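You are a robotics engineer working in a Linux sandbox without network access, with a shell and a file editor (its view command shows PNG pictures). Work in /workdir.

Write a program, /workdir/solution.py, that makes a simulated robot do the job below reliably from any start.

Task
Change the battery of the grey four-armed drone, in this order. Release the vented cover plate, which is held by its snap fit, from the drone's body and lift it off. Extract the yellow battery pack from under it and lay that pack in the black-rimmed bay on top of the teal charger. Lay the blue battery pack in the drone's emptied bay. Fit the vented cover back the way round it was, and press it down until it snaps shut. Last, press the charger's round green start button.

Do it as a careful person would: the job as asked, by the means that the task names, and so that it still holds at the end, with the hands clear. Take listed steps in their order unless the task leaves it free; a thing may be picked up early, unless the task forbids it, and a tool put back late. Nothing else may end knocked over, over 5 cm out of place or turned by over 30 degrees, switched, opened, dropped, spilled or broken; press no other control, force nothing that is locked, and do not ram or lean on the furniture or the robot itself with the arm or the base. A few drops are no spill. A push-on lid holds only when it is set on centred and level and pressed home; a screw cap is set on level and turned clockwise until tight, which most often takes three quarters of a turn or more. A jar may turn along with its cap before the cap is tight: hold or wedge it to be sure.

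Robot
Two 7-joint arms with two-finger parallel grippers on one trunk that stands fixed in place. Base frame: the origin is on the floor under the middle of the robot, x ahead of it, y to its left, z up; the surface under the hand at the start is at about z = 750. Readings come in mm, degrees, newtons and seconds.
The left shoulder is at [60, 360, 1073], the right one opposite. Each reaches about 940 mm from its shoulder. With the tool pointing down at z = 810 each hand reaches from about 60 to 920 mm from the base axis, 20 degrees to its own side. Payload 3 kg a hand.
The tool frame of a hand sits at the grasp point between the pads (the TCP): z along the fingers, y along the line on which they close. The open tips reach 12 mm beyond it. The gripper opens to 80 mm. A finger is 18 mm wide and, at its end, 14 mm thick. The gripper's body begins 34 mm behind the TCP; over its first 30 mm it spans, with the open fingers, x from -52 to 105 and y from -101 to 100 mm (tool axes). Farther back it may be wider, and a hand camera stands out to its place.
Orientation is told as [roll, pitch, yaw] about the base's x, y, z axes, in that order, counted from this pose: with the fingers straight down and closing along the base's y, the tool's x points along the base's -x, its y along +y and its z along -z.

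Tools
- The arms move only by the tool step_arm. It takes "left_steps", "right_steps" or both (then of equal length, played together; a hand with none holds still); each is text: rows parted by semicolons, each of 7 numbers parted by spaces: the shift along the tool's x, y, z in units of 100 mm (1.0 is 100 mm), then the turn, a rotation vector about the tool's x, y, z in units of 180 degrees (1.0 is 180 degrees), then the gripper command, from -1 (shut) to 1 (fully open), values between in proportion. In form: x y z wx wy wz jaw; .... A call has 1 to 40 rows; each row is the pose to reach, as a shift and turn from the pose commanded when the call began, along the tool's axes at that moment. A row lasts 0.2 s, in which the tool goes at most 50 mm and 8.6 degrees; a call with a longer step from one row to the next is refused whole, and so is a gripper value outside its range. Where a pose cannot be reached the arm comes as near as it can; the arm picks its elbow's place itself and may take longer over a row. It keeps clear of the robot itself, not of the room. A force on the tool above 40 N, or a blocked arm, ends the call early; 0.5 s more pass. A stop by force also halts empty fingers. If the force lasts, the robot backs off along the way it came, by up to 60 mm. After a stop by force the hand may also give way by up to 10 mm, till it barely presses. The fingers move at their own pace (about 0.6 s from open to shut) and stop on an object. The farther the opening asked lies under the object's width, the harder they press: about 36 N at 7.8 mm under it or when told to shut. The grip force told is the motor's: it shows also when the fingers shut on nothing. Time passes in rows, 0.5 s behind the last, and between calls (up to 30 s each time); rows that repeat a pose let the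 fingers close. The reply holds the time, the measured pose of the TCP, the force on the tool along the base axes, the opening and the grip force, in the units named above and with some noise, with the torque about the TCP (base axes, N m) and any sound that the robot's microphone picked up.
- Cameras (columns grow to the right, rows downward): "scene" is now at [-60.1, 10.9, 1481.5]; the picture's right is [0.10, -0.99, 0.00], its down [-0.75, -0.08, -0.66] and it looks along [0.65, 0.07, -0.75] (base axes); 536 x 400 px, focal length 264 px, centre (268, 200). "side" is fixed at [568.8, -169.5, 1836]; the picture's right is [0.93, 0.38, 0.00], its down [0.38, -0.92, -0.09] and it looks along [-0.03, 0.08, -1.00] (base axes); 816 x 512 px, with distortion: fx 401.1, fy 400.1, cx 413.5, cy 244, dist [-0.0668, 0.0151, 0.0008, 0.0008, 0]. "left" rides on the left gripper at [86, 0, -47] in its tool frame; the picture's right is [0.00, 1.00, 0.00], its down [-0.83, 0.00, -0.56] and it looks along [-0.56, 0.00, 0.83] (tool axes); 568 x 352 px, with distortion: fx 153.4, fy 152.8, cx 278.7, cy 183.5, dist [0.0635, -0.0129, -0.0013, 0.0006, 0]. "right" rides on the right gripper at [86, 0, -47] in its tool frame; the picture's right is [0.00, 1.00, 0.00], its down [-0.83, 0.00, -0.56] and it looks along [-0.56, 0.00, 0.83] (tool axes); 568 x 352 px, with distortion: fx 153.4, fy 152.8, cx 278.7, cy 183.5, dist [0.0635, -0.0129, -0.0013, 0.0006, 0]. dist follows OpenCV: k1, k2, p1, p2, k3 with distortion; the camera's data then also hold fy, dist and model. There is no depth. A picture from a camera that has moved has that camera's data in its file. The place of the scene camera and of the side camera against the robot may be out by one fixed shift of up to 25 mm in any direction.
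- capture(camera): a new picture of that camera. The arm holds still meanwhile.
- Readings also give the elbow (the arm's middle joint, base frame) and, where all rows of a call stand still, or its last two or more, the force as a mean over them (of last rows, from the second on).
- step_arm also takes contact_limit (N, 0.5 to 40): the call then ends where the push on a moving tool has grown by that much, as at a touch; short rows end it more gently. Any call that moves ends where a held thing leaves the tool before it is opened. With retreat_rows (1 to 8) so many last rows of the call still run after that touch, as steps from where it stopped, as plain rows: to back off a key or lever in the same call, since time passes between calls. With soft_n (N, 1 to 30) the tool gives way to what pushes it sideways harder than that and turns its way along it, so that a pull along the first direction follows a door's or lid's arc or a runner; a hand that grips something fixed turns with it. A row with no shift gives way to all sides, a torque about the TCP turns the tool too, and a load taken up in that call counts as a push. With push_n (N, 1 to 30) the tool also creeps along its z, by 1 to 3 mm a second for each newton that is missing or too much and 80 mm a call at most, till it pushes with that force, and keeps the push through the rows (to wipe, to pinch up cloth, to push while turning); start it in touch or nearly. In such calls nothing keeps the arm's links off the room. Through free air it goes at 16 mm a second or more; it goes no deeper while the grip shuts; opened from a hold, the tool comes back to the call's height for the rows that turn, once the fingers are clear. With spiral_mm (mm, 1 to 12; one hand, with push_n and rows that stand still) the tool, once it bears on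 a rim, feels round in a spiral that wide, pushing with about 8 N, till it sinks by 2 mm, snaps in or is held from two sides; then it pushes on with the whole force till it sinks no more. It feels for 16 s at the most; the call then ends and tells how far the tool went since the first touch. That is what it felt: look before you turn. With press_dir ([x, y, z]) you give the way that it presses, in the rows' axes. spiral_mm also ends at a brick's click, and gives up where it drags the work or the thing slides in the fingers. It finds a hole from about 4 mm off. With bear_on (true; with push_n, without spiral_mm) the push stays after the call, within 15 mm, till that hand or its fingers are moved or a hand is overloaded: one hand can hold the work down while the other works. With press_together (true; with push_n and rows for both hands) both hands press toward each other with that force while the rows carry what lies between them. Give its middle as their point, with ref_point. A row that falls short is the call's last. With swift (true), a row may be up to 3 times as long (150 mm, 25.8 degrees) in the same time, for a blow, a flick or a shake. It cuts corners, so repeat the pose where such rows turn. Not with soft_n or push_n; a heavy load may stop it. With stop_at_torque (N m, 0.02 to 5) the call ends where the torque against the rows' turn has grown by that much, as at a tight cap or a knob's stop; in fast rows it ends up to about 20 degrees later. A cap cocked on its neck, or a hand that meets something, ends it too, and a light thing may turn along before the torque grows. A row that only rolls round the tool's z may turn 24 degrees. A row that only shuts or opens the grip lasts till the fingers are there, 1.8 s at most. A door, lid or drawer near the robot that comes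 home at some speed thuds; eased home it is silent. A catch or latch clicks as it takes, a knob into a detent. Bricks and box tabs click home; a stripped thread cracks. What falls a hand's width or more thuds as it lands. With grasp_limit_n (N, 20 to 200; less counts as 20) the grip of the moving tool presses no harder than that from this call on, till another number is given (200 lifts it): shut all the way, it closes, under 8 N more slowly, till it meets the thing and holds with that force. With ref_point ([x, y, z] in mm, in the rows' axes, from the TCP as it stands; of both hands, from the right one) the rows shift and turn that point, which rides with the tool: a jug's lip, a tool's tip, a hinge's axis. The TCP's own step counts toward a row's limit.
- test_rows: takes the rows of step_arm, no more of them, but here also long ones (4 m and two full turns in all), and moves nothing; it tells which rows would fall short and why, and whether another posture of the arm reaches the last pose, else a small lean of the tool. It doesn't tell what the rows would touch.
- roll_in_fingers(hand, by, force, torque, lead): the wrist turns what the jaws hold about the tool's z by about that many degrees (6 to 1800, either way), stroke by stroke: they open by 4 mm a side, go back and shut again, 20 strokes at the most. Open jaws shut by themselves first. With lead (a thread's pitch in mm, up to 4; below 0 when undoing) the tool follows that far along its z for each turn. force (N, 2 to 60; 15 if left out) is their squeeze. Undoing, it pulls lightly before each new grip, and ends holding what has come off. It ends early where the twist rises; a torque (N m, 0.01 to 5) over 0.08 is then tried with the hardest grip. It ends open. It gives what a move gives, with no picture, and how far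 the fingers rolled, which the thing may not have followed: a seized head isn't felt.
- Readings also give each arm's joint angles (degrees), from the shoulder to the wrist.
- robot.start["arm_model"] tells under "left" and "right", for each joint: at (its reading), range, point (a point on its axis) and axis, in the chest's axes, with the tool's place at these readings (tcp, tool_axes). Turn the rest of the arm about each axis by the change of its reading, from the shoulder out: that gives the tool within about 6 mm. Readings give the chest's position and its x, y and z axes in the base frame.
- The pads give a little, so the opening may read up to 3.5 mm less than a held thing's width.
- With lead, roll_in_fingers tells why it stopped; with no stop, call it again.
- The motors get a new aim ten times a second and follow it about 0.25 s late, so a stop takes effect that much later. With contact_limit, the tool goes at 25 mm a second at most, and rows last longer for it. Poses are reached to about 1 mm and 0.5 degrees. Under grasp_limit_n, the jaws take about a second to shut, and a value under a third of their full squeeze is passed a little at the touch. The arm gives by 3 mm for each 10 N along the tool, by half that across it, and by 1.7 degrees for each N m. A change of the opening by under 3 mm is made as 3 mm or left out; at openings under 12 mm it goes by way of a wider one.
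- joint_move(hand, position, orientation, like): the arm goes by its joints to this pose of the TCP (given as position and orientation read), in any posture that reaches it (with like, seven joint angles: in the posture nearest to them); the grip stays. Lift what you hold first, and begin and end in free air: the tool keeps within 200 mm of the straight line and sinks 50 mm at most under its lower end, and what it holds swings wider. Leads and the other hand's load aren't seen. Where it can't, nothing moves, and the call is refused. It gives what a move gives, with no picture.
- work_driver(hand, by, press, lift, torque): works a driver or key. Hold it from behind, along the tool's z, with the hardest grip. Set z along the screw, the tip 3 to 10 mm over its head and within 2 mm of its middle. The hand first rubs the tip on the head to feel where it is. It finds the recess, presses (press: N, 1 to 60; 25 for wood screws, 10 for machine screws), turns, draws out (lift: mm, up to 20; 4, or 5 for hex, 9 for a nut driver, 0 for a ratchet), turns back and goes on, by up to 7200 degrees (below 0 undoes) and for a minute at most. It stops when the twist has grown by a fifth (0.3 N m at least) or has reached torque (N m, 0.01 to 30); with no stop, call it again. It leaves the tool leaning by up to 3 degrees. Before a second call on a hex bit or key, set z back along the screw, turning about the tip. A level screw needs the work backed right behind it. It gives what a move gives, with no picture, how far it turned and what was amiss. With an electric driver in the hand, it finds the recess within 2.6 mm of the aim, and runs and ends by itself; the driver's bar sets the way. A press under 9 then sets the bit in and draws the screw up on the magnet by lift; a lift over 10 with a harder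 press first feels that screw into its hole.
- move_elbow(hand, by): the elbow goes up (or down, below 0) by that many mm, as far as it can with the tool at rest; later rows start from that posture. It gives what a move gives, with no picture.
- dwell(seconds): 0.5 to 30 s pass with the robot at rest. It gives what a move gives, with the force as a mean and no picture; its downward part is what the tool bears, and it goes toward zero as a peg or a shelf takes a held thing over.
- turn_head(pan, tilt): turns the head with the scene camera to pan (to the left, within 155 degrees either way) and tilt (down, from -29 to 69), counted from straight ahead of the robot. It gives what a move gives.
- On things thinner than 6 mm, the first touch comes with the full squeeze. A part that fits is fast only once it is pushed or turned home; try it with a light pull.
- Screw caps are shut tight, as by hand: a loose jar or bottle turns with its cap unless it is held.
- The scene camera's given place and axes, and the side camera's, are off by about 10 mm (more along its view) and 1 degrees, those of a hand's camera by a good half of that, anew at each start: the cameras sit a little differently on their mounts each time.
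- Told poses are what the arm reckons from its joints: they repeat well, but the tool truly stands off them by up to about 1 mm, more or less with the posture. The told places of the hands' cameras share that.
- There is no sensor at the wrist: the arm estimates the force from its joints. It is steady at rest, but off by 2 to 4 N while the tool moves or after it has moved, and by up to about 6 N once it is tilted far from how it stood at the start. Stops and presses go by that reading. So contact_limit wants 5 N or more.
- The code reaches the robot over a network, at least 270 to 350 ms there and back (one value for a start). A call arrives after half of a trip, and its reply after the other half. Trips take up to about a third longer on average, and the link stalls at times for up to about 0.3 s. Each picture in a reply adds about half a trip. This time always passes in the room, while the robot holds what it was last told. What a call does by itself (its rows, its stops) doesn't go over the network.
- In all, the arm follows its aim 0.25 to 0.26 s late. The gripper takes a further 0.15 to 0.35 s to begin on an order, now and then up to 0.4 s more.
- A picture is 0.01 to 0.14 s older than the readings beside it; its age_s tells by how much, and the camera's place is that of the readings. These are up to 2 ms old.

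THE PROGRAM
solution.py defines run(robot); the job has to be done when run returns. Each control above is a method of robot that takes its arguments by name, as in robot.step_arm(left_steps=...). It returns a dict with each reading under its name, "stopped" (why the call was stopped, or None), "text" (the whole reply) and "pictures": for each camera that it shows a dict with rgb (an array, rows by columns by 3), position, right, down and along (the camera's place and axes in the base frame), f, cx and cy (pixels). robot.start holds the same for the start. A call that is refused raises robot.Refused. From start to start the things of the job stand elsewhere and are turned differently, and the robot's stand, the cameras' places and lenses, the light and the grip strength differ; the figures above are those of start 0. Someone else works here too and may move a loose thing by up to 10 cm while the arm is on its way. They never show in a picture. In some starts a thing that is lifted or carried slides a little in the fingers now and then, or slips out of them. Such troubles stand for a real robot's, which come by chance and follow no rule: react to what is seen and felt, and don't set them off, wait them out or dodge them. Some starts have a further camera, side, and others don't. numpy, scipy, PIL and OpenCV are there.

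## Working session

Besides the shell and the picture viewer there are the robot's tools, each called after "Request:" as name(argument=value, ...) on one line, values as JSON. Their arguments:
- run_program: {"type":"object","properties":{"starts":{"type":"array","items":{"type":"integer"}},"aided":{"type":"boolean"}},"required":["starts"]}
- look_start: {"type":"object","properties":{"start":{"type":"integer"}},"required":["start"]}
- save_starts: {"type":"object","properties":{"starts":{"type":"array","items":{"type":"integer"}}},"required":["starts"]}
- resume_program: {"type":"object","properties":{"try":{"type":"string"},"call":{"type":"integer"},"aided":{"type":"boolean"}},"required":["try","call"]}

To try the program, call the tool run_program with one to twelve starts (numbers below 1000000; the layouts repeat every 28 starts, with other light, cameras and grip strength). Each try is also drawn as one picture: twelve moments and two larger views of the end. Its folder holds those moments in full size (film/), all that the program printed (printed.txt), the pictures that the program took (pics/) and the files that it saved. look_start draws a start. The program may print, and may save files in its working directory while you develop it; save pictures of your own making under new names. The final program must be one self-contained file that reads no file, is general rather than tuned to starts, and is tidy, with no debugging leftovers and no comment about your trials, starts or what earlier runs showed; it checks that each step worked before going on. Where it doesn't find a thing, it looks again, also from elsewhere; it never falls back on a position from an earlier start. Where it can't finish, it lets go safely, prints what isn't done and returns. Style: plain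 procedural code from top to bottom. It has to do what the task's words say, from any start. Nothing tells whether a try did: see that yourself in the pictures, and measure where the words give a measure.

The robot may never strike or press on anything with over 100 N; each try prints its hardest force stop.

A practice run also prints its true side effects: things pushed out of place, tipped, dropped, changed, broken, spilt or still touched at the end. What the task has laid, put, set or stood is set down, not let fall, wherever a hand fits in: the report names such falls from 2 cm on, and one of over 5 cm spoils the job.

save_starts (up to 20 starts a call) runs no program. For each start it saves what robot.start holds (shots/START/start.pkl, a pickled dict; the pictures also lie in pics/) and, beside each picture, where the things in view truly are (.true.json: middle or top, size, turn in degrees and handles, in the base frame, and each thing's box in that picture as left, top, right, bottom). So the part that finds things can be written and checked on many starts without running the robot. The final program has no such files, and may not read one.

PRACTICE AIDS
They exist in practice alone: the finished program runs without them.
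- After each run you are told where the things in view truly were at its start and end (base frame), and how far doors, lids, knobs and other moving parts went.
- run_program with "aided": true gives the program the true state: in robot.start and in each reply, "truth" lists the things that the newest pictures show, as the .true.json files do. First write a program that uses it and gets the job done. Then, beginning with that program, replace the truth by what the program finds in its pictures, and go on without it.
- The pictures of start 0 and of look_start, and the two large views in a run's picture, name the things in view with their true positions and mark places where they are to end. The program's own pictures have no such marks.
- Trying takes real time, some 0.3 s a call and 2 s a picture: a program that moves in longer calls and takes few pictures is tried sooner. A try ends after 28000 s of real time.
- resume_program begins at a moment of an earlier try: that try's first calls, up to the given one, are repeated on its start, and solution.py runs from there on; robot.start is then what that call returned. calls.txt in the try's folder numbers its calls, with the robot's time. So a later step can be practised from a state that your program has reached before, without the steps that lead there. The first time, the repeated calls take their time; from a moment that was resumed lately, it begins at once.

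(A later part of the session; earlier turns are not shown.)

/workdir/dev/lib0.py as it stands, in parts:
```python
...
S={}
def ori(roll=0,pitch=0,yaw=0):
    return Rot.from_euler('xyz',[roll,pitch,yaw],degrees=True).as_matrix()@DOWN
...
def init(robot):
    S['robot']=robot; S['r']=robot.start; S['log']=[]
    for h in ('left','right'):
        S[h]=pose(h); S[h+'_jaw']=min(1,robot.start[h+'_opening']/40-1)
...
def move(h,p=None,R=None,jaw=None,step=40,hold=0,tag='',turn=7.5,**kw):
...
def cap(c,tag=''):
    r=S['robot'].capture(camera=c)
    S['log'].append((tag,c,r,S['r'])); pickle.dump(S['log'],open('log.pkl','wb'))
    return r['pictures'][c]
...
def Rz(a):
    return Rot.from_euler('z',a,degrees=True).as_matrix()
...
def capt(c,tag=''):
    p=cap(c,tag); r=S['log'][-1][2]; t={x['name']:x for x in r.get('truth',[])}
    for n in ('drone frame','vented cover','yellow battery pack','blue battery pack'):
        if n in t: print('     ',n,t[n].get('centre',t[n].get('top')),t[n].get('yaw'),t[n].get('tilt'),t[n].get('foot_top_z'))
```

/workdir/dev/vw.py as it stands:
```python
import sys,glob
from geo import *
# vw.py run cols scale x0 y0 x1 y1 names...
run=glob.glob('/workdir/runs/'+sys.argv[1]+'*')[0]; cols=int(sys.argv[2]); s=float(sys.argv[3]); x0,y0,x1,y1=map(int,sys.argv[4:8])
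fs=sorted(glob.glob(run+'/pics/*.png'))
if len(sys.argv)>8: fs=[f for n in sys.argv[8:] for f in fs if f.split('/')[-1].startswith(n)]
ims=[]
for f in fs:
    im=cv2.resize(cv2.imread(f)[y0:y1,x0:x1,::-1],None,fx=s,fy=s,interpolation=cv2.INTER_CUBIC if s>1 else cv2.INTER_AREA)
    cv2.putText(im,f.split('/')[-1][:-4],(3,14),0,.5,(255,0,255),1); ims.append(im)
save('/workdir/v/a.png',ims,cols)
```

View /workdir/v/a.png

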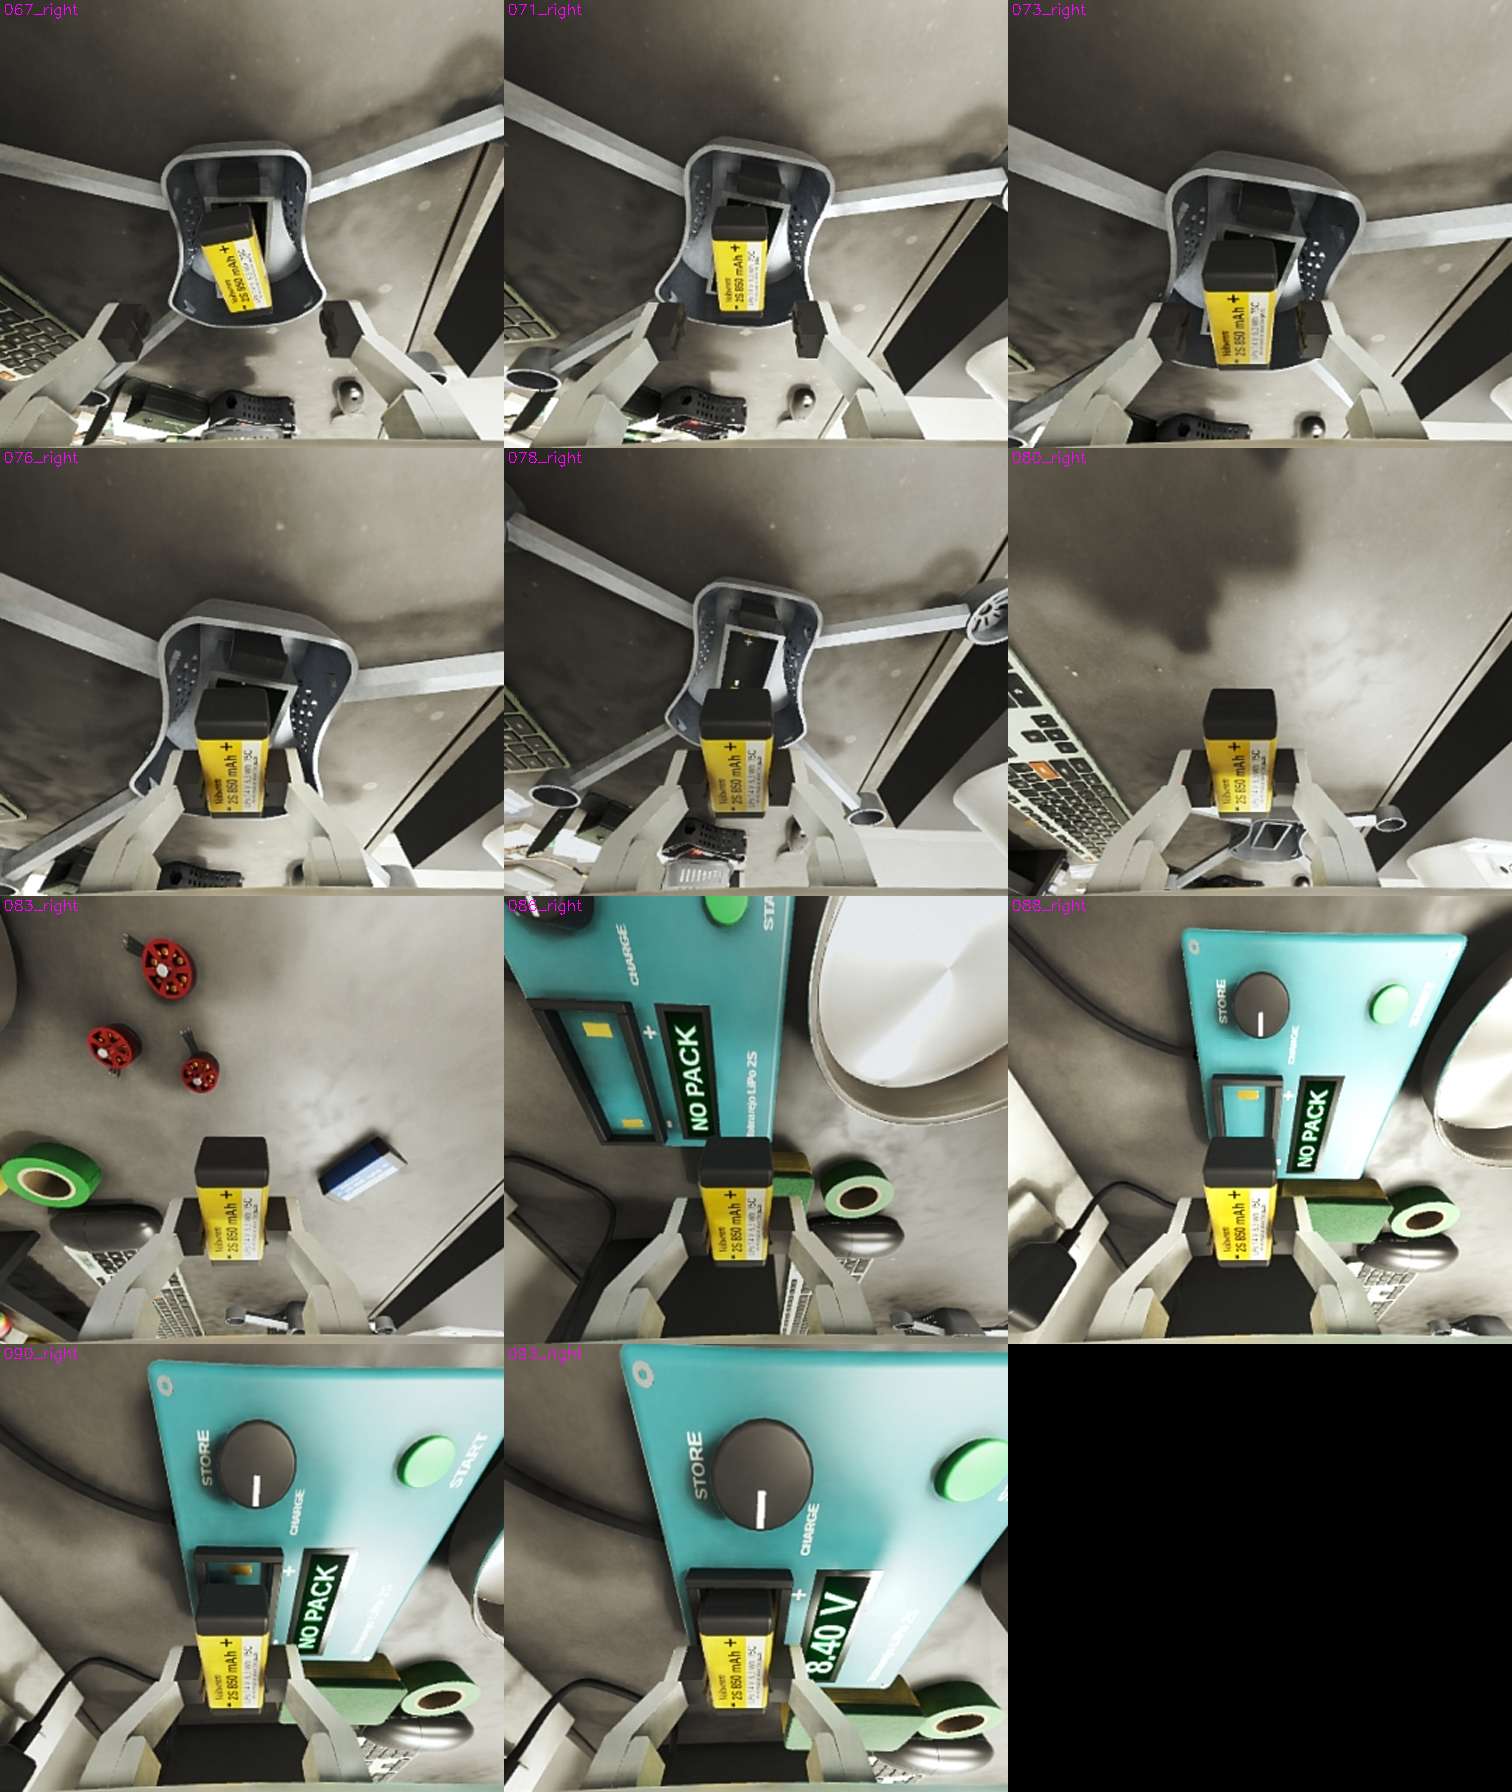

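```bash
cd /workdir; tail -2 runs/010_start1/calls.txt
cat > dev/e8.py <<'E'
def run(robot):
    init(robot); S['left_jaw']=-1; S['right_jaw']=-1
    C=np.array([413,170,0.]); D=Rz(-102)
    move('right',jaw=45,hold=3)
    move('right',[862,-344,850]); cap('right')
    move('right',[830,-320,880],jaw=80); cap('right')
    move('right',[520,-290,880])
    B=np.array([413,-232,0.])
    move('right',B+[0,0,860],ori(0,0,55)); cap('right')
    move('right',B+[0,0,810],ori(0,0,55),jaw=50); cap('right')
    move('right',B+[0,0,775.5],step=10,contact_limit=6,hold=1); cap('right')
    move('right',jaw=0,hold=3); capt('right')
    move('right',B+[0,0,840],step=20); capt('right')
    move('right',C+D@[-25,0,845],ori(0,0,78)); capt('right')
    move('right',C+[0,0,820]); capt('right')
    move('right',C+[0,0,790],step=5,contact_limit=5,hold=2); capt('right')
E
cat dev/lib0.py dev/e8.py > solution.py
```

```text
71 106.4 s step_arm
72 106.8 s capture
```

Request:
resume_program(try="runs/010_start1", call=71, aided=true)

```text
start 1: the program ran to its end; ended at 135 s after 22 calls; force stops 0; side effects: drone frame is still touched; drone frame/cap is still touched; pack is still touched; picture: runs/011_start1/film.png
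truly, at the start (base frame, mm): drone frame middle [415.0, 187.0, 780.0], turned -90.0 degrees; yellow battery pack middle [415.0, 169.0, 790.0], turned -90.0 degrees; charger bay top [862.0, -344.0, 780.0], turned -90.0 degrees; blue battery pack middle [413.0, -232.0, 760.0], turned -125.0 degrees; drone battery bay top [415.0, 169.0, 753.0], turned -102.0 degrees; charger start button middle [796.0, -420.0, 782.0], slid to -0.0 (shut 0.0, open 2.0); vented cover middle [419.0, 171.0, 796.0], turned -90.0 degrees; space key middle [615.0, 167.0, 755.0], slid to -0.0 (shut 0.0, open 1.0); left alt key middle [612.0, 237.0, 755.0], slid to -0.0 (shut 0.0, open 1.0); letter v key middle [632.0, 196.0, 756.0], slid to -0.0 (shut 0.0, open 1.0); letter c key middle [631.0, 214.0, 756.0], slid to -0.0 (shut 0.0, open 1.0); letter b key middle [632.0, 177.0, 756.0], slid to -0.0 (shut 0.0, open 1.0); function key middle [611.0, 262.0, 755.0], slid to -0.0 (shut 0.0, open 1.0); letter x key middle [630.0, 233.0, 756.0], slid to -0.0 (shut 0.0, open 1.0); letter n key middle [633.0, 159.0, 756.0], slid to -0.0 (shut 0.0, open 1.0); letter z key middle [629.0, 251.0, 756.0], slid to -0.0 (shut 0.0, open 1.0)
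truly, at the end (base frame, mm): drone frame middle [413.0, 187.0, 780.0], turned -89.0 degrees; yellow battery pack middle [863.0, -343.0, 790.0], turned -89.0 degrees; charger bay top [862.0, -344.0, 780.0], turned -90.0 degrees; blue battery pack middle [413.0, 170.0, 777.0], turned -102.0 degrees; drone battery bay top [413.0, 170.0, 753.0], turned -102.0 degrees; charger start button middle [796.0, -420.0, 782.0], slid to -0.0 (shut 0.0, open 2.0); vented cover middle [472.0, 424.0, 829.0], turned -90.0 degrees; spare drone shell middle [471.0, 490.0, 765.0], turned -90.0 degrees; red printed clip middle [480.0, 485.0, 763.0], turned -90.0 degrees; nylon belt pouch middle [576.0, 436.0, 766.0], turned -56.0 degrees; small screwdriver middle [415.0, 526.0, 754.0], turned -103.0 degrees; pouch flap middle [618.0, 372.0, 769.0], turned to -0.0 degrees (shut 93.0, open 0.0); plastic spatula middle [328.0, 522.0, 761.0], turned 91.0 degrees; left control key middle [610.0, 287.0, 755.0], slid to -0.0 (shut 0.0, open 1.0); space key middle [615.0, 167.0, 755.0], slid to -0.0 (shut 0.0, open 1.0); left shift key middle [628.0, 290.0, 756.0], slid to -0.0 (shut 0.0, open 1.0)
truly, parts that move: charger start button slides from 0 (shut) to 2 (open) mm: -0 at the start, -0 to -0 on the way, -0 at the end; space key slides from 0 (shut) to 1 (open) mm: -0 at the start, -0 to -0 on the way, -0 at the end; left alt key slides from 0 (shut) to 1 (open) mm: -0 at the start, -0 to -0 on the way, -0 at the end; letter v key slides from 0 (shut) to 1 (open) mm: -0 at the start, -0 to -0 on the way, -0 at the end; letter c key slides from 0 (shut) to 1 (open) mm: -0 at the start, -0 to -0 on the way, -0 at the end; letter b key slides from 0 (shut) to 1 (open) mm: -0 at the start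, -0 to -0 on the way, -0 at the end; function key slides from 0 (shut) to 1 (open) mm: -0 at the start, -0 to -0 on the way, -0 at the end; letter x key slides from 0 (shut) to 1 (open) mm: -0 at the start, -0 to -0 on the way, -0 at the end
t 124.5 [412.8, -232.4, 775.6] [0.1, -0.1, 55.0] F [0.1, -0.4, 1.9] T [0.07, -0.09, -0.15] open 25.4 19.8 stop None [-18.2, 19.3, 27.2, 154.9, -47.6, 11.6, -0.3]
      drone frame [413.0, 187.0, 780.0] -89.0 0 [750.0, 811.0]
      vented cover [472.0, 424.0, 829.0] -90.0 1 [820.0, 839.0]
      yellow battery pack [863.0, -343.0, 790.0] -89.0 0 [780.0, 800.0]
      blue battery pack [413.0, -232.0, 760.0] -125.0 0 [750.0, 770.0]
 right t 126.6 [413.2, -232.3, 839.4] [0.1, -0.1, 55.0] F [-0.3, 0.4, -1.3] T [-0.06, -0.08, -0.07] open 25.4 19.7 stop None [-40.8, 3.2, 58.6, 160.4, -8.2, 18.1, -29.4]
      drone frame [413.0, 187.0, 780.0] -89.0 0 [750.0, 811.0]
      vented cover [472.0, 423.0, 829.0] -90.0 1 [820.0, 839.0]
      yellow battery pack [863.0, -343.0, 790.0] -89.0 0 [780.0, 800.0]
      blue battery pack [413.0, -232.0, 824.0] -125.0 0 [814.0, 834.0]
 right t 130.2 [418.3, 193.7, 845.3] [0.1, -0.2, 77.8] F [-0.5, -0.6, 0.0] T [0.13, -0.17, -0.04] open 25.4 20.0 stop None [20.2, 45.8, 42.3, 99.9, -38.9, 49.8, 2.1]
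      drone frame [413.0, 187.0, 780.0] -89.0 0 [750.0, 811.0]
      vented cover [472.0, 424.0, 829.0] -90.0 1 [820.0, 839.0]
      yellow battery pack [863.0, -343.0, 790.0] -89.0 0 [780.0, 800.0]
      blue battery pack [418.0, 194.0, 830.0] -102.0 0 [819.0, 840.0]
 right t 131.7 [412.3, 169.9, 820.6] [0.0, -0.2, 77.9] F [0.8, 0.7, 1.4] T [0.0, 0.02, 0.07] open 25.4 19.6 stop None [18.6, 45.1, 40.9, 105.2, -40.7, 45.2, 3.2]
      drone frame [413.0, 187.0, 780.0] -89.0 0 [750.0, 811.0]
      vented cover [472.0, 424.0, 829.0] -90.0 1 [820.0, 839.0]
      yellow battery pack [863.0, -343.0, 790.0] -89.0 0 [780.0, 800.0]
      blue battery pack [413.0, 170.0, 805.0] -102.0 0 [795.0, 815.0]
 right t 134.6 [413.0, 169.6, 792.7] [0.0, -0.1, 77.9] F [0.3, 0.1, 2.7] T [-0.17, -0.22, 0.07] open 25.4 19.9 stop stopped in row 7 (right hand): the force on the tool changed by as much as was asked; the commanded pose now lies on the row's line, as far along as the tool got [19.4, 48.5, 39.6, 104.1, -43.6, 43.8, 4.7]
     TXT stopped in row 7 (right hand): the force on the tool changed by as much as was asked; the commanded pose now lies on the row's line, as far along as the tool got
      drone frame [413.0, 187.0, 780.0] -89.0 0 [750.0, 811.0]
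      vented cover [472.0, 424.0, 829.0] -90.0 1 [820.0, 839.0]
      yellow battery pack [863.0, -343.0, 790.0] -89.0 0 [780.0, 800.0]
      blue battery pack [413.0, 170.0, 777.0] -102.0 0 [767.0, 787.0]
```

```bash
cd /workdir; cut -c1-175 runs/011_start1/printed.txt | grep -v "yellow\|vented"; cd dev; python3 vw.py 011 4 1.2 120 30 440 330
```

```text
 right t 108.5 [862.8, -342.4, 800.8] [-0.1, -0.1, 91.2] F [-0.5, 1.2, 2.3] T [-0.11, -0.1, -0.02] open 44.4 0.0 stop None [-8.5, 79.2, 29.2, 33.5, -30.2, 71.4, -83.3]
 right t 109.9 [862.4, -344.2, 849.9] [-0.2, -0.2, 91.2] F [0.2, 0.1, 0.6] T [-0.09, 0.08, -0.12] open 44.4 0.0 stop None [-10.4, 72.4, 29.8, 39.4, -29.6, 72.9, -82.4]
 right t 111.6 [829.9, -320.1, 880.3] [-0.3, 0.0, 91.2] F [1.2, -0.2, 0.0] T [-0.06, 0.24, -0.25] open 79.4 0.1 stop None [-15.9, 58.5, 31.8, 62.9, -29.6, 65.7, -76.2]
 right t 114.7 [519.7, -290.4, 880.1] [-0.3, -0.1, 91.3] F [-0.6, -0.6, 0.3] T [-0.03, -0.14, -0.12] open 79.4 0.1 stop None [-43.1, 9.2, 50.0, 144.2, -13.9, 30.3, -72.7]
 right t 116.8 [413.2, -232.8, 859.4] [0.1, -0.1, 54.9] F [1.1, 0.5, 1.8] T [-0.03, -0.07, -0.08] open 79.4 0.1 stop None [-34.3, -4.4, 56.4, 160.6, 10.2, 22.1, -42.4]
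 right t 119.0 [412.7, -232.8, 810.3] [0.1, -0.1, 55.1] F [-0.7, 0.7, 0.4] T [-0.12, -0.26, -0.17] open 49.4 0.0 stop None [-30.0, 11.9, 42.3, 158.3, -31.7, 14.9, -12.5]
 right t 121.9 [412.9, -232.5, 775.6] [0.1, -0.1, 55.0] F [0.0, -0.5, 2.0] T [0.12, -0.07, -0.16] open 49.4 0.2 stop None [-18.2, 19.3, 27.3, 154.8, -47.5, 11.6, -0.3]
 right t 124.5 [412.8, -232.4, 775.6] [0.1, -0.1, 55.0] F [0.1, -0.4, 1.9] T [0.07, -0.09, -0.15] open 25.4 19.8 stop None [-18.2, 19.3, 27.2, 154.9, -47.6, 11.6, -0.3]
      drone frame [413.0, 187.0, 780.0] -89.0 0 [750.0, 811.0]
      blue battery pack [413.0, -232.0, 760.0] -125.0 0 [750.0, 770.0]
 right t 126.6 [413.2, -232.3, 839.4] [0.1, -0.1, 55.0] F [-0.3, 0.4, -1.3] T [-0.06, -0.08, -0.07] open 25.4 19.7 stop None [-40.8, 3.2, 58.6, 160.4, -8.2, 18.1, -29.4]
      drone frame [413.0, 187.0, 780.0] -89.0 0 [750.0, 811.0]
      blue battery pack [413.0, -232.0, 824.0] -125.0 0 [814.0, 834.0]
 right t 130.2 [418.3, 193.7, 845.3] [0.1, -0.2, 77.8] F [-0.5, -0.6, 0.0] T [0.13, -0.17, -0.04] open 25.4 20.0 stop None [20.2, 45.8, 42.3, 99.9, -38.9, 49.8, 2.1]
      drone frame [413.0, 187.0, 780.0] -89.0 0 [750.0, 811.0]
      blue battery pack [418.0, 194.0, 830.0] -102.0 0 [819.0, 840.0]
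 right t 131.7 [412.3, 169.9, 820.6] [0.0, -0.2, 77.9] F [0.8, 0.7, 1.4] T [0.0, 0.02, 0.07] open 25.4 19.6 stop None [18.6, 45.1, 40.9, 105.2, -40.7, 45.2, 3.2]
      drone frame [413.0, 187.0, 780.0] -89.0 0 [750.0, 811.0]
      blue battery pack [413.0, 170.0, 805.0] -102.0 0 [795.0, 815.0]
 right t 134.6 [413.0, 169.6, 792.7] [0.0, -0.1, 77.9] F [0.3, 0.1, 2.7] T [-0.17, -0.22, 0.07] open 25.4 19.9 stop stopped in row 7 (right hand): the force on the tool change
     TXT stopped in row 7 (right hand): the force on the tool changed by as much as was asked; the commanded pose now lies on the row's line, as far along as the tool got
      drone frame [413.0, 187.0, 780.0] -89.0 0 [750.0, 811.0]
      blue battery pack [413.0, 170.0, 777.0] -102.0 0 [767.0, 787.0]
```

View /workdir/v/a.png

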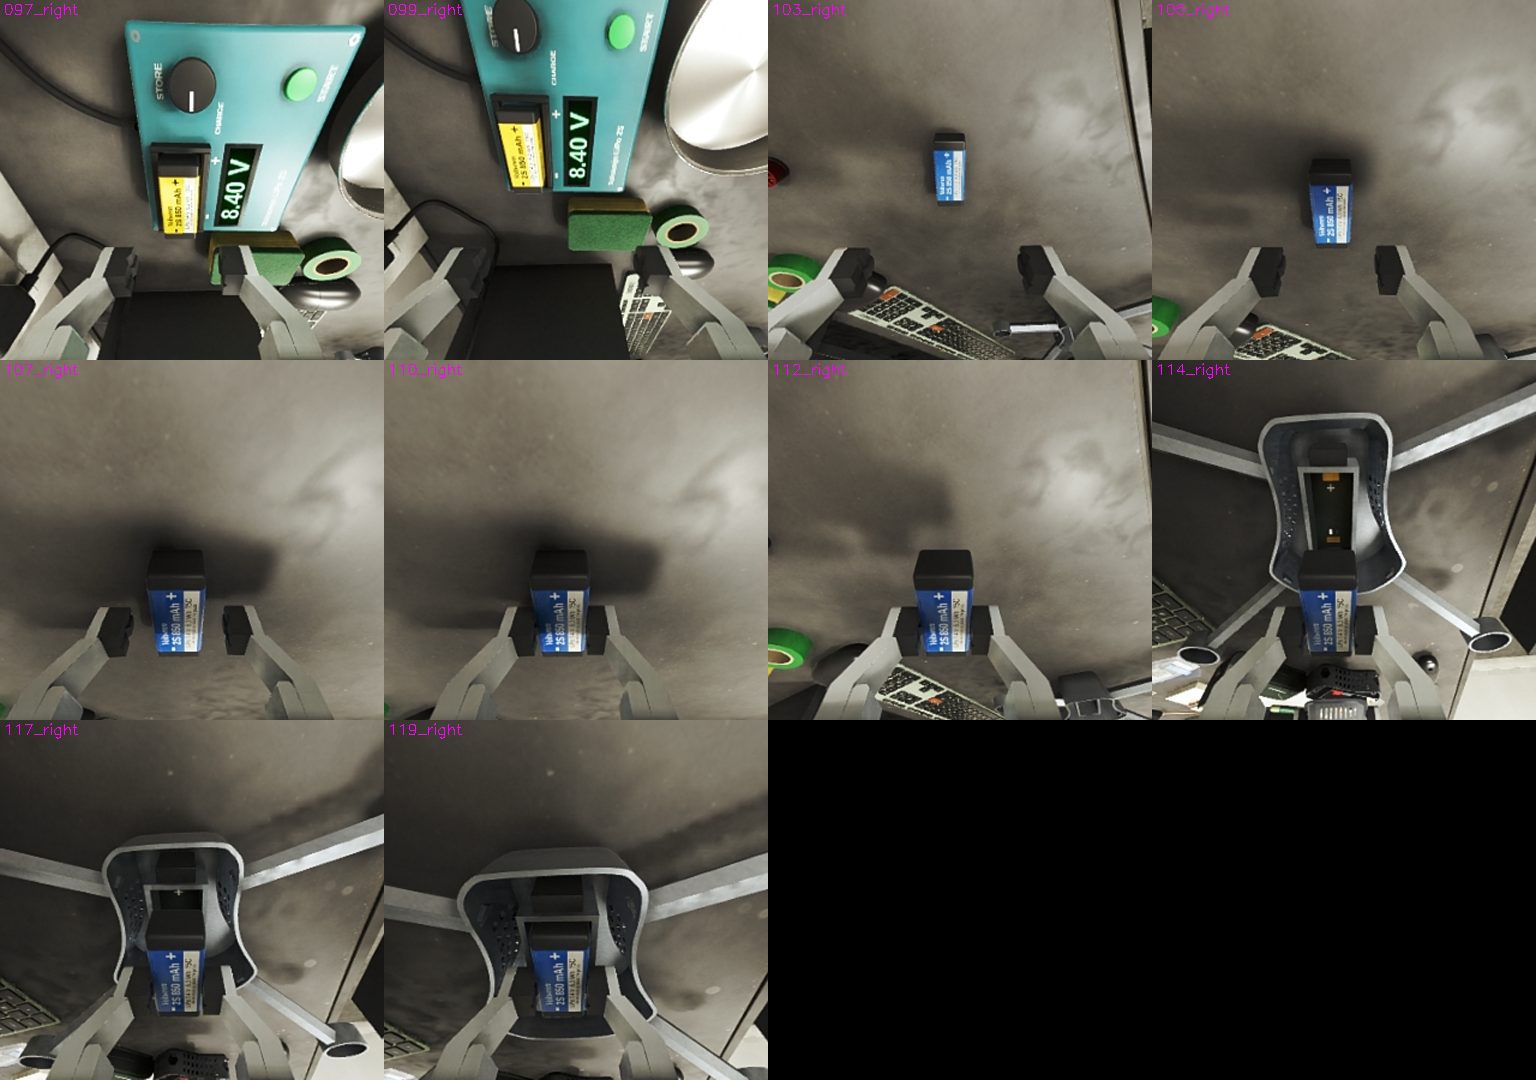

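```bash
cd /workdir; tail -2 runs/011_start1/calls.txt
cat > dev/e9.py <<'E'
def run(robot):
    init(robot); S['left_jaw']=-1; S['right_jaw']=-1
    C=np.array([413,170,0.]); D=Rz(-102)
    move('right',C+[0,0,793.5],jaw=32,hold=4); capt('right')
    move('right',C+[0,0,845],step=20); cap('right')
    move('right',C+D@[-25,0,845],jaw=80); cap('right')
    move('right',C+[30,-300,880])
    g=C+D@[28,-2,0]
    move('left',g+[0,0,835],ori(0,0,-100.2)); capt('left')
    move('left',g+[0,0,806]); capt('left')
    move('left',g+[0,0,795],step=2,contact_limit=5,hold=2); capt('left')
    move('left',jaw=80,hold=3); 
    move('left',g+[0,0,835],step=20); capt('left')
    move('left',C+[0,0,825],jaw=0,hold=3); cap('left')
    move('left',C+[0,0,812],step=2,contact_limit=5,hold=2); capt('left')
    for f in (8,12,16,20,26):
        move('left',hold=5,push_n=f); capt('left')
        if 'heard' in S['r']: break
    move('left',C+[0,0,850]); move('left',jaw=80,hold=2); capt('left')
    move('left',C+[0,100,950])
    move('right',[520,-290,880]); move('right',[796,-400,860],jaw=0); cap('right')
    move('right',[796,-420,815]); cap('right')
    move('right',[796,-420,792],step=2,contact_limit=6,hold=2); cap('right')
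    move('right',[796,-420,850]); cap('right')
    move('right',[820,-330,870]); cap('right')
    move('right',[520,-290,950])
E
cat dev/lib0.py dev/e9.py > solution.py
```

```text
92 134.6 s step_arm
93 134.9 s capture
```

Request:
resume_program(try="runs/011_start1", call=92, aided=true)

```text
start 1: the program ran to its end; ended at 194 s after 46 calls; force stops 0; side effects: none; picture: runs/012_start1/film.png
truly, at the start (base frame, mm): drone frame middle [415.0, 187.0, 780.0], turned -90.0 degrees; yellow battery pack middle [415.0, 169.0, 790.0], turned -90.0 degrees; charger bay top [862.0, -344.0, 780.0], turned -90.0 degrees; blue battery pack middle [413.0, -232.0, 760.0], turned -125.0 degrees; drone battery bay top [415.0, 169.0, 753.0], turned -102.0 degrees; charger start button middle [796.0, -420.0, 782.0], slid to -0.0 (shut 0.0, open 2.0); vented cover middle [419.0, 171.0, 796.0], turned -90.0 degrees; space key middle [615.0, 167.0, 755.0], slid to -0.0 (shut 0.0, open 1.0); left alt key middle [612.0, 237.0, 755.0], slid to -0.0 (shut 0.0, open 1.0); letter v key middle [632.0, 196.0, 756.0], slid to -0.0 (shut 0.0, open 1.0); letter c key middle [631.0, 214.0, 756.0], slid to -0.0 (shut 0.0, open 1.0); letter b key middle [632.0, 177.0, 756.0], slid to -0.0 (shut 0.0, open 1.0); function key middle [611.0, 262.0, 755.0], slid to -0.0 (shut 0.0, open 1.0); letter x key middle [630.0, 233.0, 756.0], slid to -0.0 (shut 0.0, open 1.0); letter n key middle [633.0, 159.0, 756.0], slid to -0.0 (shut 0.0, open 1.0); letter z key middle [629.0, 251.0, 756.0], slid to -0.0 (shut 0.0, open 1.0)
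truly, at the end (base frame, mm): drone frame middle [412.0, 188.0, 780.0], turned -89.0 degrees; yellow battery pack middle [863.0, -343.0, 790.0], turned -89.0 degrees; charger bay top [862.0, -344.0, 780.0], turned -90.0 degrees; blue battery pack middle [413.0, 171.0, 763.0], turned -103.0 degrees; drone battery bay top [413.0, 171.0, 753.0], turned -102.0 degrees; charger start button middle [796.0, -420.0, 782.0], slid to -0.0 (shut 0.0, open 2.0); vented cover middle [418.0, 172.0, 797.0], turned -90.0 degrees; brushless motor middle [548.0, -332.0, 762.0], turned -70.0 degrees; brushless motor middle [599.0, -334.0, 762.0], turned 60.0 degrees; brushless motor middle [562.0, -381.0, 762.0], turned -25.0 degrees; brushless motor middle [581.0, -426.0, 762.0], turned -170.0 degrees; insulating tape middle [682.0, -225.0, 759.0], turned -90.0 degrees; orange propeller middle [555.0, -475.0, 753.0], turned -62.0 degrees; left control key middle [610.0, 287.0, 755.0], slid to -0.0 (shut 0.0, open 1.0); function key middle [611.0, 262.0, 755.0], slid to -0.0 (shut 0.0, open 1.0); steel parts dish middle [688.0, -400.0, 771.0], turned -90.0 degrees
truly, parts that move: charger start button slides from 0 (shut) to 2 (open) mm: -0 at the start, -0 to 1.4 on the way, -0 at the end; space key slides from 0 (shut) to 1 (open) mm: -0 at the start, -0 to -0 on the way, -0 at the end; left alt key slides from 0 (shut) to 1 (open) mm: -0 at the start, -0 to -0 on the way, -0 at the end; letter v key slides from 0 (shut) to 1 (open) mm: -0 at the start, -0 to -0 on the way, -0 at the end; letter c key slides from 0 (shut) to 1 (open) mm: -0 at the start, -0 to -0 on the way, -0 at the end; letter b key slides from 0 (shut) to 1 (open) mm: -0 at the start, -0 to -0 on the way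, -0 at the end; function key slides from 0 (shut) to 1 (open) mm: -0 at the start, -0 to -0 on the way, -0 at the end; letter x key slides from 0 (shut) to 1 (open) mm: -0 at the start, -0 to -0 on the way, -0 at the end
nted cover [418.0, 172.0, 797.0] -90.0 0 [788.0, 805.0]
      yellow battery pack [863.0, -343.0, 790.0] -89.0 0 [780.0, 800.0]
      blue battery pack [413.0, 171.0, 763.0] -103.0 0 [753.0, 773.0]
 left t 172.8 [412.2, 170.1, 841.9] [-0.1, -0.1, -100.4] F [-0.3, -0.9, -1.9] T [0.3, -0.11, -0.02] open 0.0 15.9 stop None [-11.3, 5.1, 37.7, 156.1, -9.0, 20.1, -65.6]
 left t 175.1 [412.5, 170.2, 842.9] [-0.1, 0.0, -100.4] F [-0.2, -1.8, -1.6] T [0.31, -0.03, 0.07] open 79.7 0.0 stop None [-11.4, 5.0, 37.7, 156.0, -8.9, 20.3, -65.8]
      drone frame [412.0, 188.0, 780.0] -89.0 0 [750.0, 811.0]
      vented cover [418.0, 172.0, 797.0] -90.0 0 [788.0, 805.0]
      yellow battery pack [863.0, -343.0, 790.0] -89.0 0 [780.0, 800.0]
      blue battery pack [413.0, 171.0, 763.0] -103.0 0 [753.0, 773.0]
 left t 177.2 [412.5, 269.6, 942.7] [0.0, -0.2, -100.4] F [0.6, -1.9, -1.2] T [0.28, -0.15, 0.1] open 79.7 0.0 stop None [-11.6, -21.8, 28.5, 160.6, 16.3, 39.9, -98.0]
 right t 179.1 [520.4, -290.5, 879.9] [0.3, -0.1, 78.0] F [-0.6, 1.1, 2.0] T [-0.13, -0.06, -0.06] open 79.9 0.1 stop None [-50.4, 11.4, 56.9, 143.5, -18.0, 31.6, -56.6]
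 right t 181.5 [796.0, -400.3, 861.3] [0.2, -0.2, 78.0] F [-0.2, 0.8, 1.9] T [-0.13, -0.05, -0.12] open 0.0 15.8 stop None [-28.0, 54.3, 35.4, 76.3, -32.8, 59.8, -65.5]
 right t 183.2 [796.2, -419.7, 815.0] [0.0, -0.2, 78.0] F [0.6, 1.2, 1.8] T [-0.27, 0.06, -0.09] open 0.0 16.1 stop None [-28.9, 59.1, 34.6, 75.1, -35.5, 56.6, -65.9]
 right t 187.2 [796.2, -420.1, 795.8] [0.0, -0.1, 78.0] F [0.0, -0.4, 3.4] T [0.0, -0.06, -0.1] open 0.0 15.3 stop stopped in row 13 (right hand): the force on the tool changed by as much as was asked; the commanded pose now lies on the row's line, as far along as the tool got [-28.2, 60.9, 33.6, 74.3, -35.9, 55.2, -65.9]
     TXT heard: click
     TXT stopped in row 13 (right hand): the force on the tool changed by as much as was asked; the commanded pose now lies on the row's line, as far along as the tool got
 right t 189.0 [795.8, -420.5, 849.4] [0.0, -0.2, 78.0] F [0.0, 0.6, -0.4] T [-0.16, -0.12, -0.07] open 0.0 14.8 stop None [-29.5, 55.5, 35.3, 76.2, -33.7, 58.8, -66.6]
 right t 190.9 [820.5, -330.3, 869.6] [0.0, 0.0, 78.0] F [-0.6, 0.2, 0.0] T [0.01, -0.04, -0.14] open 0.0 15.6 stop None [-19.5, 58.3, 34.8, 66.8, -32.7, 64.2, -61.8]
 right t 194.1 [520.3, -289.9, 949.5] [-0.2, -0.2, 77.9] F [-0.6, 0.2, 0.8] T [-0.08, -0.08, 0.07] open 0.0 15.3 stop None [-51.9, -6.9, 61.0, 142.5, 9.3, 40.9, -76.1]
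```

```bash
cd /workdir; cut -c1-150 runs/012_start1/printed.txt | grep -v "yellow"; cd dev; python3 vw.py 012 5 1 120 30 440 330
```

```text
 right t 136.8 [413.0, 169.5, 793.7] [0.0, -0.1, 77.9] F [0.1, 0.1, 1.7] T [-0.18, -0.14, -0.02] open 31.4 0.1 stop None [19.4, 48.4, 39.7, 104.1, -43
      drone frame [413.0, 187.0, 780.0] -89.0 0 [750.0, 811.0]
      vented cover [472.0, 424.0, 829.0] -90.0 1 [820.0, 839.0]
      blue battery pack [413.0, 170.0, 763.0] -102.0 0 [753.0, 773.0]
 right t 138.8 [413.2, 169.6, 845.1] [0.0, -0.2, 77.9] F [-0.5, 0.0, 0.1] T [-0.08, -0.02, 0.02] open 31.4 0.0 stop None [16.8, 42.9, 43.4, 105.6, -39
 right t 140.8 [418.0, 194.3, 844.8] [0.2, -0.1, 77.9] F [-0.1, 0.3, 1.3] T [-0.03, -0.04, 0.04] open 79.9 0.1 stop None [20.1, 46.1, 42.5, 99.6, -39.
 right t 144.0 [443.3, -130.6, 879.2] [0.2, -0.2, 78.0] F [0.6, 1.5, 0.2] T [-0.13, 0.02, -0.01] open 79.9 0.0 stop None [-37.4, 9.3, 65.9, 147.3, -16
 left t 146.2 [404.5, 142.5, 834.5] [-0.1, 0.2, -100.3] F [0.6, -0.7, 0.0] T [0.07, 0.14, 0.22] open 69.4 19.2 stop None [-5.7, 8.0, 35.1, 154.3, -14.
      drone frame [413.0, 187.0, 780.0] -89.0 0 [750.0, 811.0]
      vented cover [416.0, 172.0, 833.0] -90.0 1 [824.0, 843.0]
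      blue battery pack [413.0, 170.0, 763.0] -102.0 0 [753.0, 773.0]
 left t 147.8 [404.9, 142.6, 805.4] [0.0, 0.2, -100.3] F [1.3, 0.0, -0.1] T [-0.03, 0.13, 0.13] open 69.4 18.9 stop None [-1.2, 14.3, 28.1, 152.8, -25
      drone frame [413.0, 187.0, 780.0] -89.0 0 [750.0, 811.0]
      vented cover [417.0, 172.0, 805.0] -90.0 1 [795.0, 814.0]
      blue battery pack [413.0, 170.0, 763.0] -102.0 0 [753.0, 773.0]
 left t 150.2 [405.2, 143.2, 799.1] [0.0, 0.2, -100.3] F [0.1, -0.1, -0.1] T [0.18, 0.06, 0.04] open 69.4 19.5 stop stopped in row 6 (left hand): the 
     TXT stopped in row 6 (left hand): the force on the tool changed by as much as was asked; the commanded pose now lies on the row's line, as far al
      drone frame [412.0, 189.0, 780.0] -89.0 0 [750.0, 811.0]
      vented cover [417.0, 172.0, 798.0] -90.0 1 [789.0, 808.0]
      blue battery pack [412.0, 171.0, 763.0] -103.0 0 [753.0, 773.0]
 left t 152.6 [405.2, 143.2, 799.1] [0.0, 0.2, -100.3] F [0.4, -0.4, -0.7] T [0.2, 0.07, 0.05] open 79.9 0.1 stop None [0.0, 15.5, 26.4, 152.5, -27.6,
 left t 153.8 [405.3, 143.3, 834.7] [0.0, 0.2, -100.3] F [1.7, -1.3, -0.9] T [0.29, -0.05, 0.09] open 79.9 0.1 stop None [-6.7, 8.0, 35.9, 154.4, -14.
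      drone frame [412.0, 189.0, 780.0] -89.0 0 [750.0, 811.0]
      vented cover [417.0, 172.0, 797.0] -90.0 0 [788.0, 805.0]
      blue battery pack [412.0, 171.0, 763.0] -103.0 0 [753.0, 773.0]
 left t 156.0 [413.1, 169.6, 824.8] [0.0, 0.0, -100.4] F [0.6, -2.7, -1.1] T [0.32, -0.03, 0.12] open 0.0 15.2 stop None [-8.5, 9.3, 33.2, 155.2, -16.
 left t 158.5 [413.1, 170.0, 817.6] [-0.1, 0.0, -100.4] F [0.2, -0.2, 0.3] T [0.21, -0.03, 0.05] open 0.0 16.1 stop stopped in row 6 (left hand): the 
     TXT heard: snap
     TXT stopped in row 6 (left hand): the force on the tool changed by as much as was asked; the commanded pose now lies on the row's line, as far al
      drone frame [412.0, 189.0, 780.0] -89.0 0 [750.0, 811.0]
      vented cover [417.0, 172.0, 797.0] -90.0 0 [788.0, 805.0]
      blue battery pack [412.0, 171.0, 763.0] -103.0 0 [753.0, 773.0]
 left t 161.1 [413.2, 170.0, 817.5] [0.0, 0.0, -100.4] F [-2.4, 1.6, 9.7] T [0.22, 0.02, 0.04] open 0.0 15.8 stop None [-7.2, 10.9, 31.2, 154.9, -20.0
      drone frame [412.0, 188.0, 780.0] -89.0 0 [750.0, 811.0]
      vented cover [417.0, 172.0, 797.0] -90.0 0 [788.0, 805.0]
      blue battery pack [412.0, 171.0, 763.0] -103.0 0 [753.0, 773.0]
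 left t 163.6 [413.3, 169.9, 817.5] [0.0, 0.0, -100.4] F [-3.1, 2.1, 13.0] T [0.23, 0.05, 0.06] open 0.0 15.6 stop None [-7.2, 10.9, 31.1, 154.8, -20.
      drone frame [412.0, 188.0, 780.0] -89.0 0 [750.0, 811.0]
      vented cover [417.0, 172.0, 797.0] -90.0 0 [788.0, 805.0]
      blue battery pack [412.0, 171.0, 763.0] -103.0 0 [753.0, 773.0]
 left t 166.2 [413.5, 169.8, 817.5] [0.0, 0.0, -100.3] F [-3.3, 2.1, 13.3] T [0.23, 0.05, 0.06] open 0.0 15.7 stop None [-7.2, 11.0, 31.1, 154.8, -20.
      drone frame [412.0, 188.0, 780.0] -89.0 0 [750.0, 811.0]
      vented cover [417.0, 172.0, 797.0] -90.0 0 [788.0, 805.0]
      blue battery pack [412.0, 171.0, 763.0] -103.0 0 [753.0, 773.0]
 left t 168.7 [413.6, 169.7, 817.4] [0.1, 0.1, -100.3] F [-4.6, 3.1, 19.8] T [0.25, 0.09, 0.03] open 0.0 16.1 stop None [-7.1, 11.0, 31.0, 154.8, -20.
      drone frame [412.0, 188.0, 780.0] -89.0 0 [750.0, 811.0]
      vented cover [417.0, 172.0, 797.0] -90.0 0 [788.0, 805.0]
      blue battery pack [413.0, 171.0, 763.0] -103.0 0 [753.0, 773.0]
 left t 171.3 [413.7, 169.6, 817.5] [0.1, 0.1, -100.3] F [-6.2, 4.2, 26.5] T [0.24, 0.09, 0.06] open 0.0 15.5 stop None [-7.1, 11.1, 31.0, 154.7, -20.
      drone frame [412.0, 188.0, 780.0] -89.0 0 [750.0, 811.0]
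      vented cover [418.0, 172.0, 797.0] -90.0 0 [788.0, 805.0]
      blue battery pack [413.0, 171.0, 763.0] -103.0 0 [753.0, 773.0]
 left t 172.8 [412.2, 170.1, 841.9] [-0.1, -0.1, -100.4] F [-0.3, -0.9, -1.9] T [0.3, -0.11, -0.02] open 0.0 15.9 stop None [-11.3, 5.1, 37.7, 156.1, 
 left t 175.1 [412.5, 170.2, 842.9] [-0.1, 0.0, -100.4] F [-0.2, -1.8, -1.6] T [0.31, -0.03, 0.07] open 79.7 0.0 stop None [-11.4, 5.0, 37.7, 156.0, -
      drone frame [412.0, 188.0, 780.0] -89.0 0 [750.0, 811.0]
      vented cover [418.0, 172.0, 797.0] -90.0 0 [788.0, 805.0]
      blue battery pack [413.0, 171.0, 763.0] -103.0 0 [753.0, 773.0]
 left t 177.2 [412.5, 269.6, 942.7] [0.0, -0.2, -100.4] F [0.6, -1.9, -1.2] T [0.28, -0.15, 0.1] open 79.7 0.0 stop None [-11.6, -21.8, 28.5, 160.6, 1
 right t 179.1 [520.4, -290.5, 879.9] [0.3, -0.1, 78.0] F [-0.6, 1.1, 2.0] T [-0.13, -0.06, -0.06] open 79.9 0.1 stop None [-50.4, 11.4, 56.9, 143.5, 
 right t 181.5 [796.0, -400.3, 861.3] [0.2, -0.2, 78.0] F [-0.2, 0.8, 1.9] T [-0.13, -0.05, -0.12] open 0.0 15.8 stop None [-28.0, 54.3, 35.4, 76.3, -
 right t 183.2 [796.2, -419.7, 815.0] [0.0, -0.2, 78.0] F [0.6, 1.2, 1.8] T [-0.27, 0.06, -0.09] open 0.0 16.1 stop None [-28.9, 59.1, 34.6, 75.1, -35
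 right t 187.2 [796.2, -420.1, 795.8] [0.0, -0.1, 78.0] F [0.0, -0.4, 3.4] T [0.0, -0.06, -0.1] open 0.0 15.3 stop stopped in row 13 (right hand): the
     TXT heard: click
     TXT stopped in row 13 (right hand): the force on the tool changed by as much as was asked; the commanded pose now lies on the row's line, as far 
 right t 189.0 [795.8, -420.5, 849.4] [0.0, -0.2, 78.0] F [0.0, 0.6, -0.4] T [-0.16, -0.12, -0.07] open 0.0 14.8 stop None [-29.5, 55.5, 35.3, 76.2, -
 right t 190.9 [820.5, -330.3, 869.6] [0.0, 0.0, 78.0] F [-0.6, 0.2, 0.0] T [0.01, -0.04, -0.14] open 0.0 15.6 stop None [-19.5, 58.3, 34.8, 66.8, -32
 right t 194.1 [520.3, -289.9, 949.5] [-0.2, -0.2, 77.9] F [-0.6, 0.2, 0.8] T [-0.08, -0.08, 0.07] open 0.0 15.3 stop None [-51.9, -6.9, 61.0, 142.5, 
```

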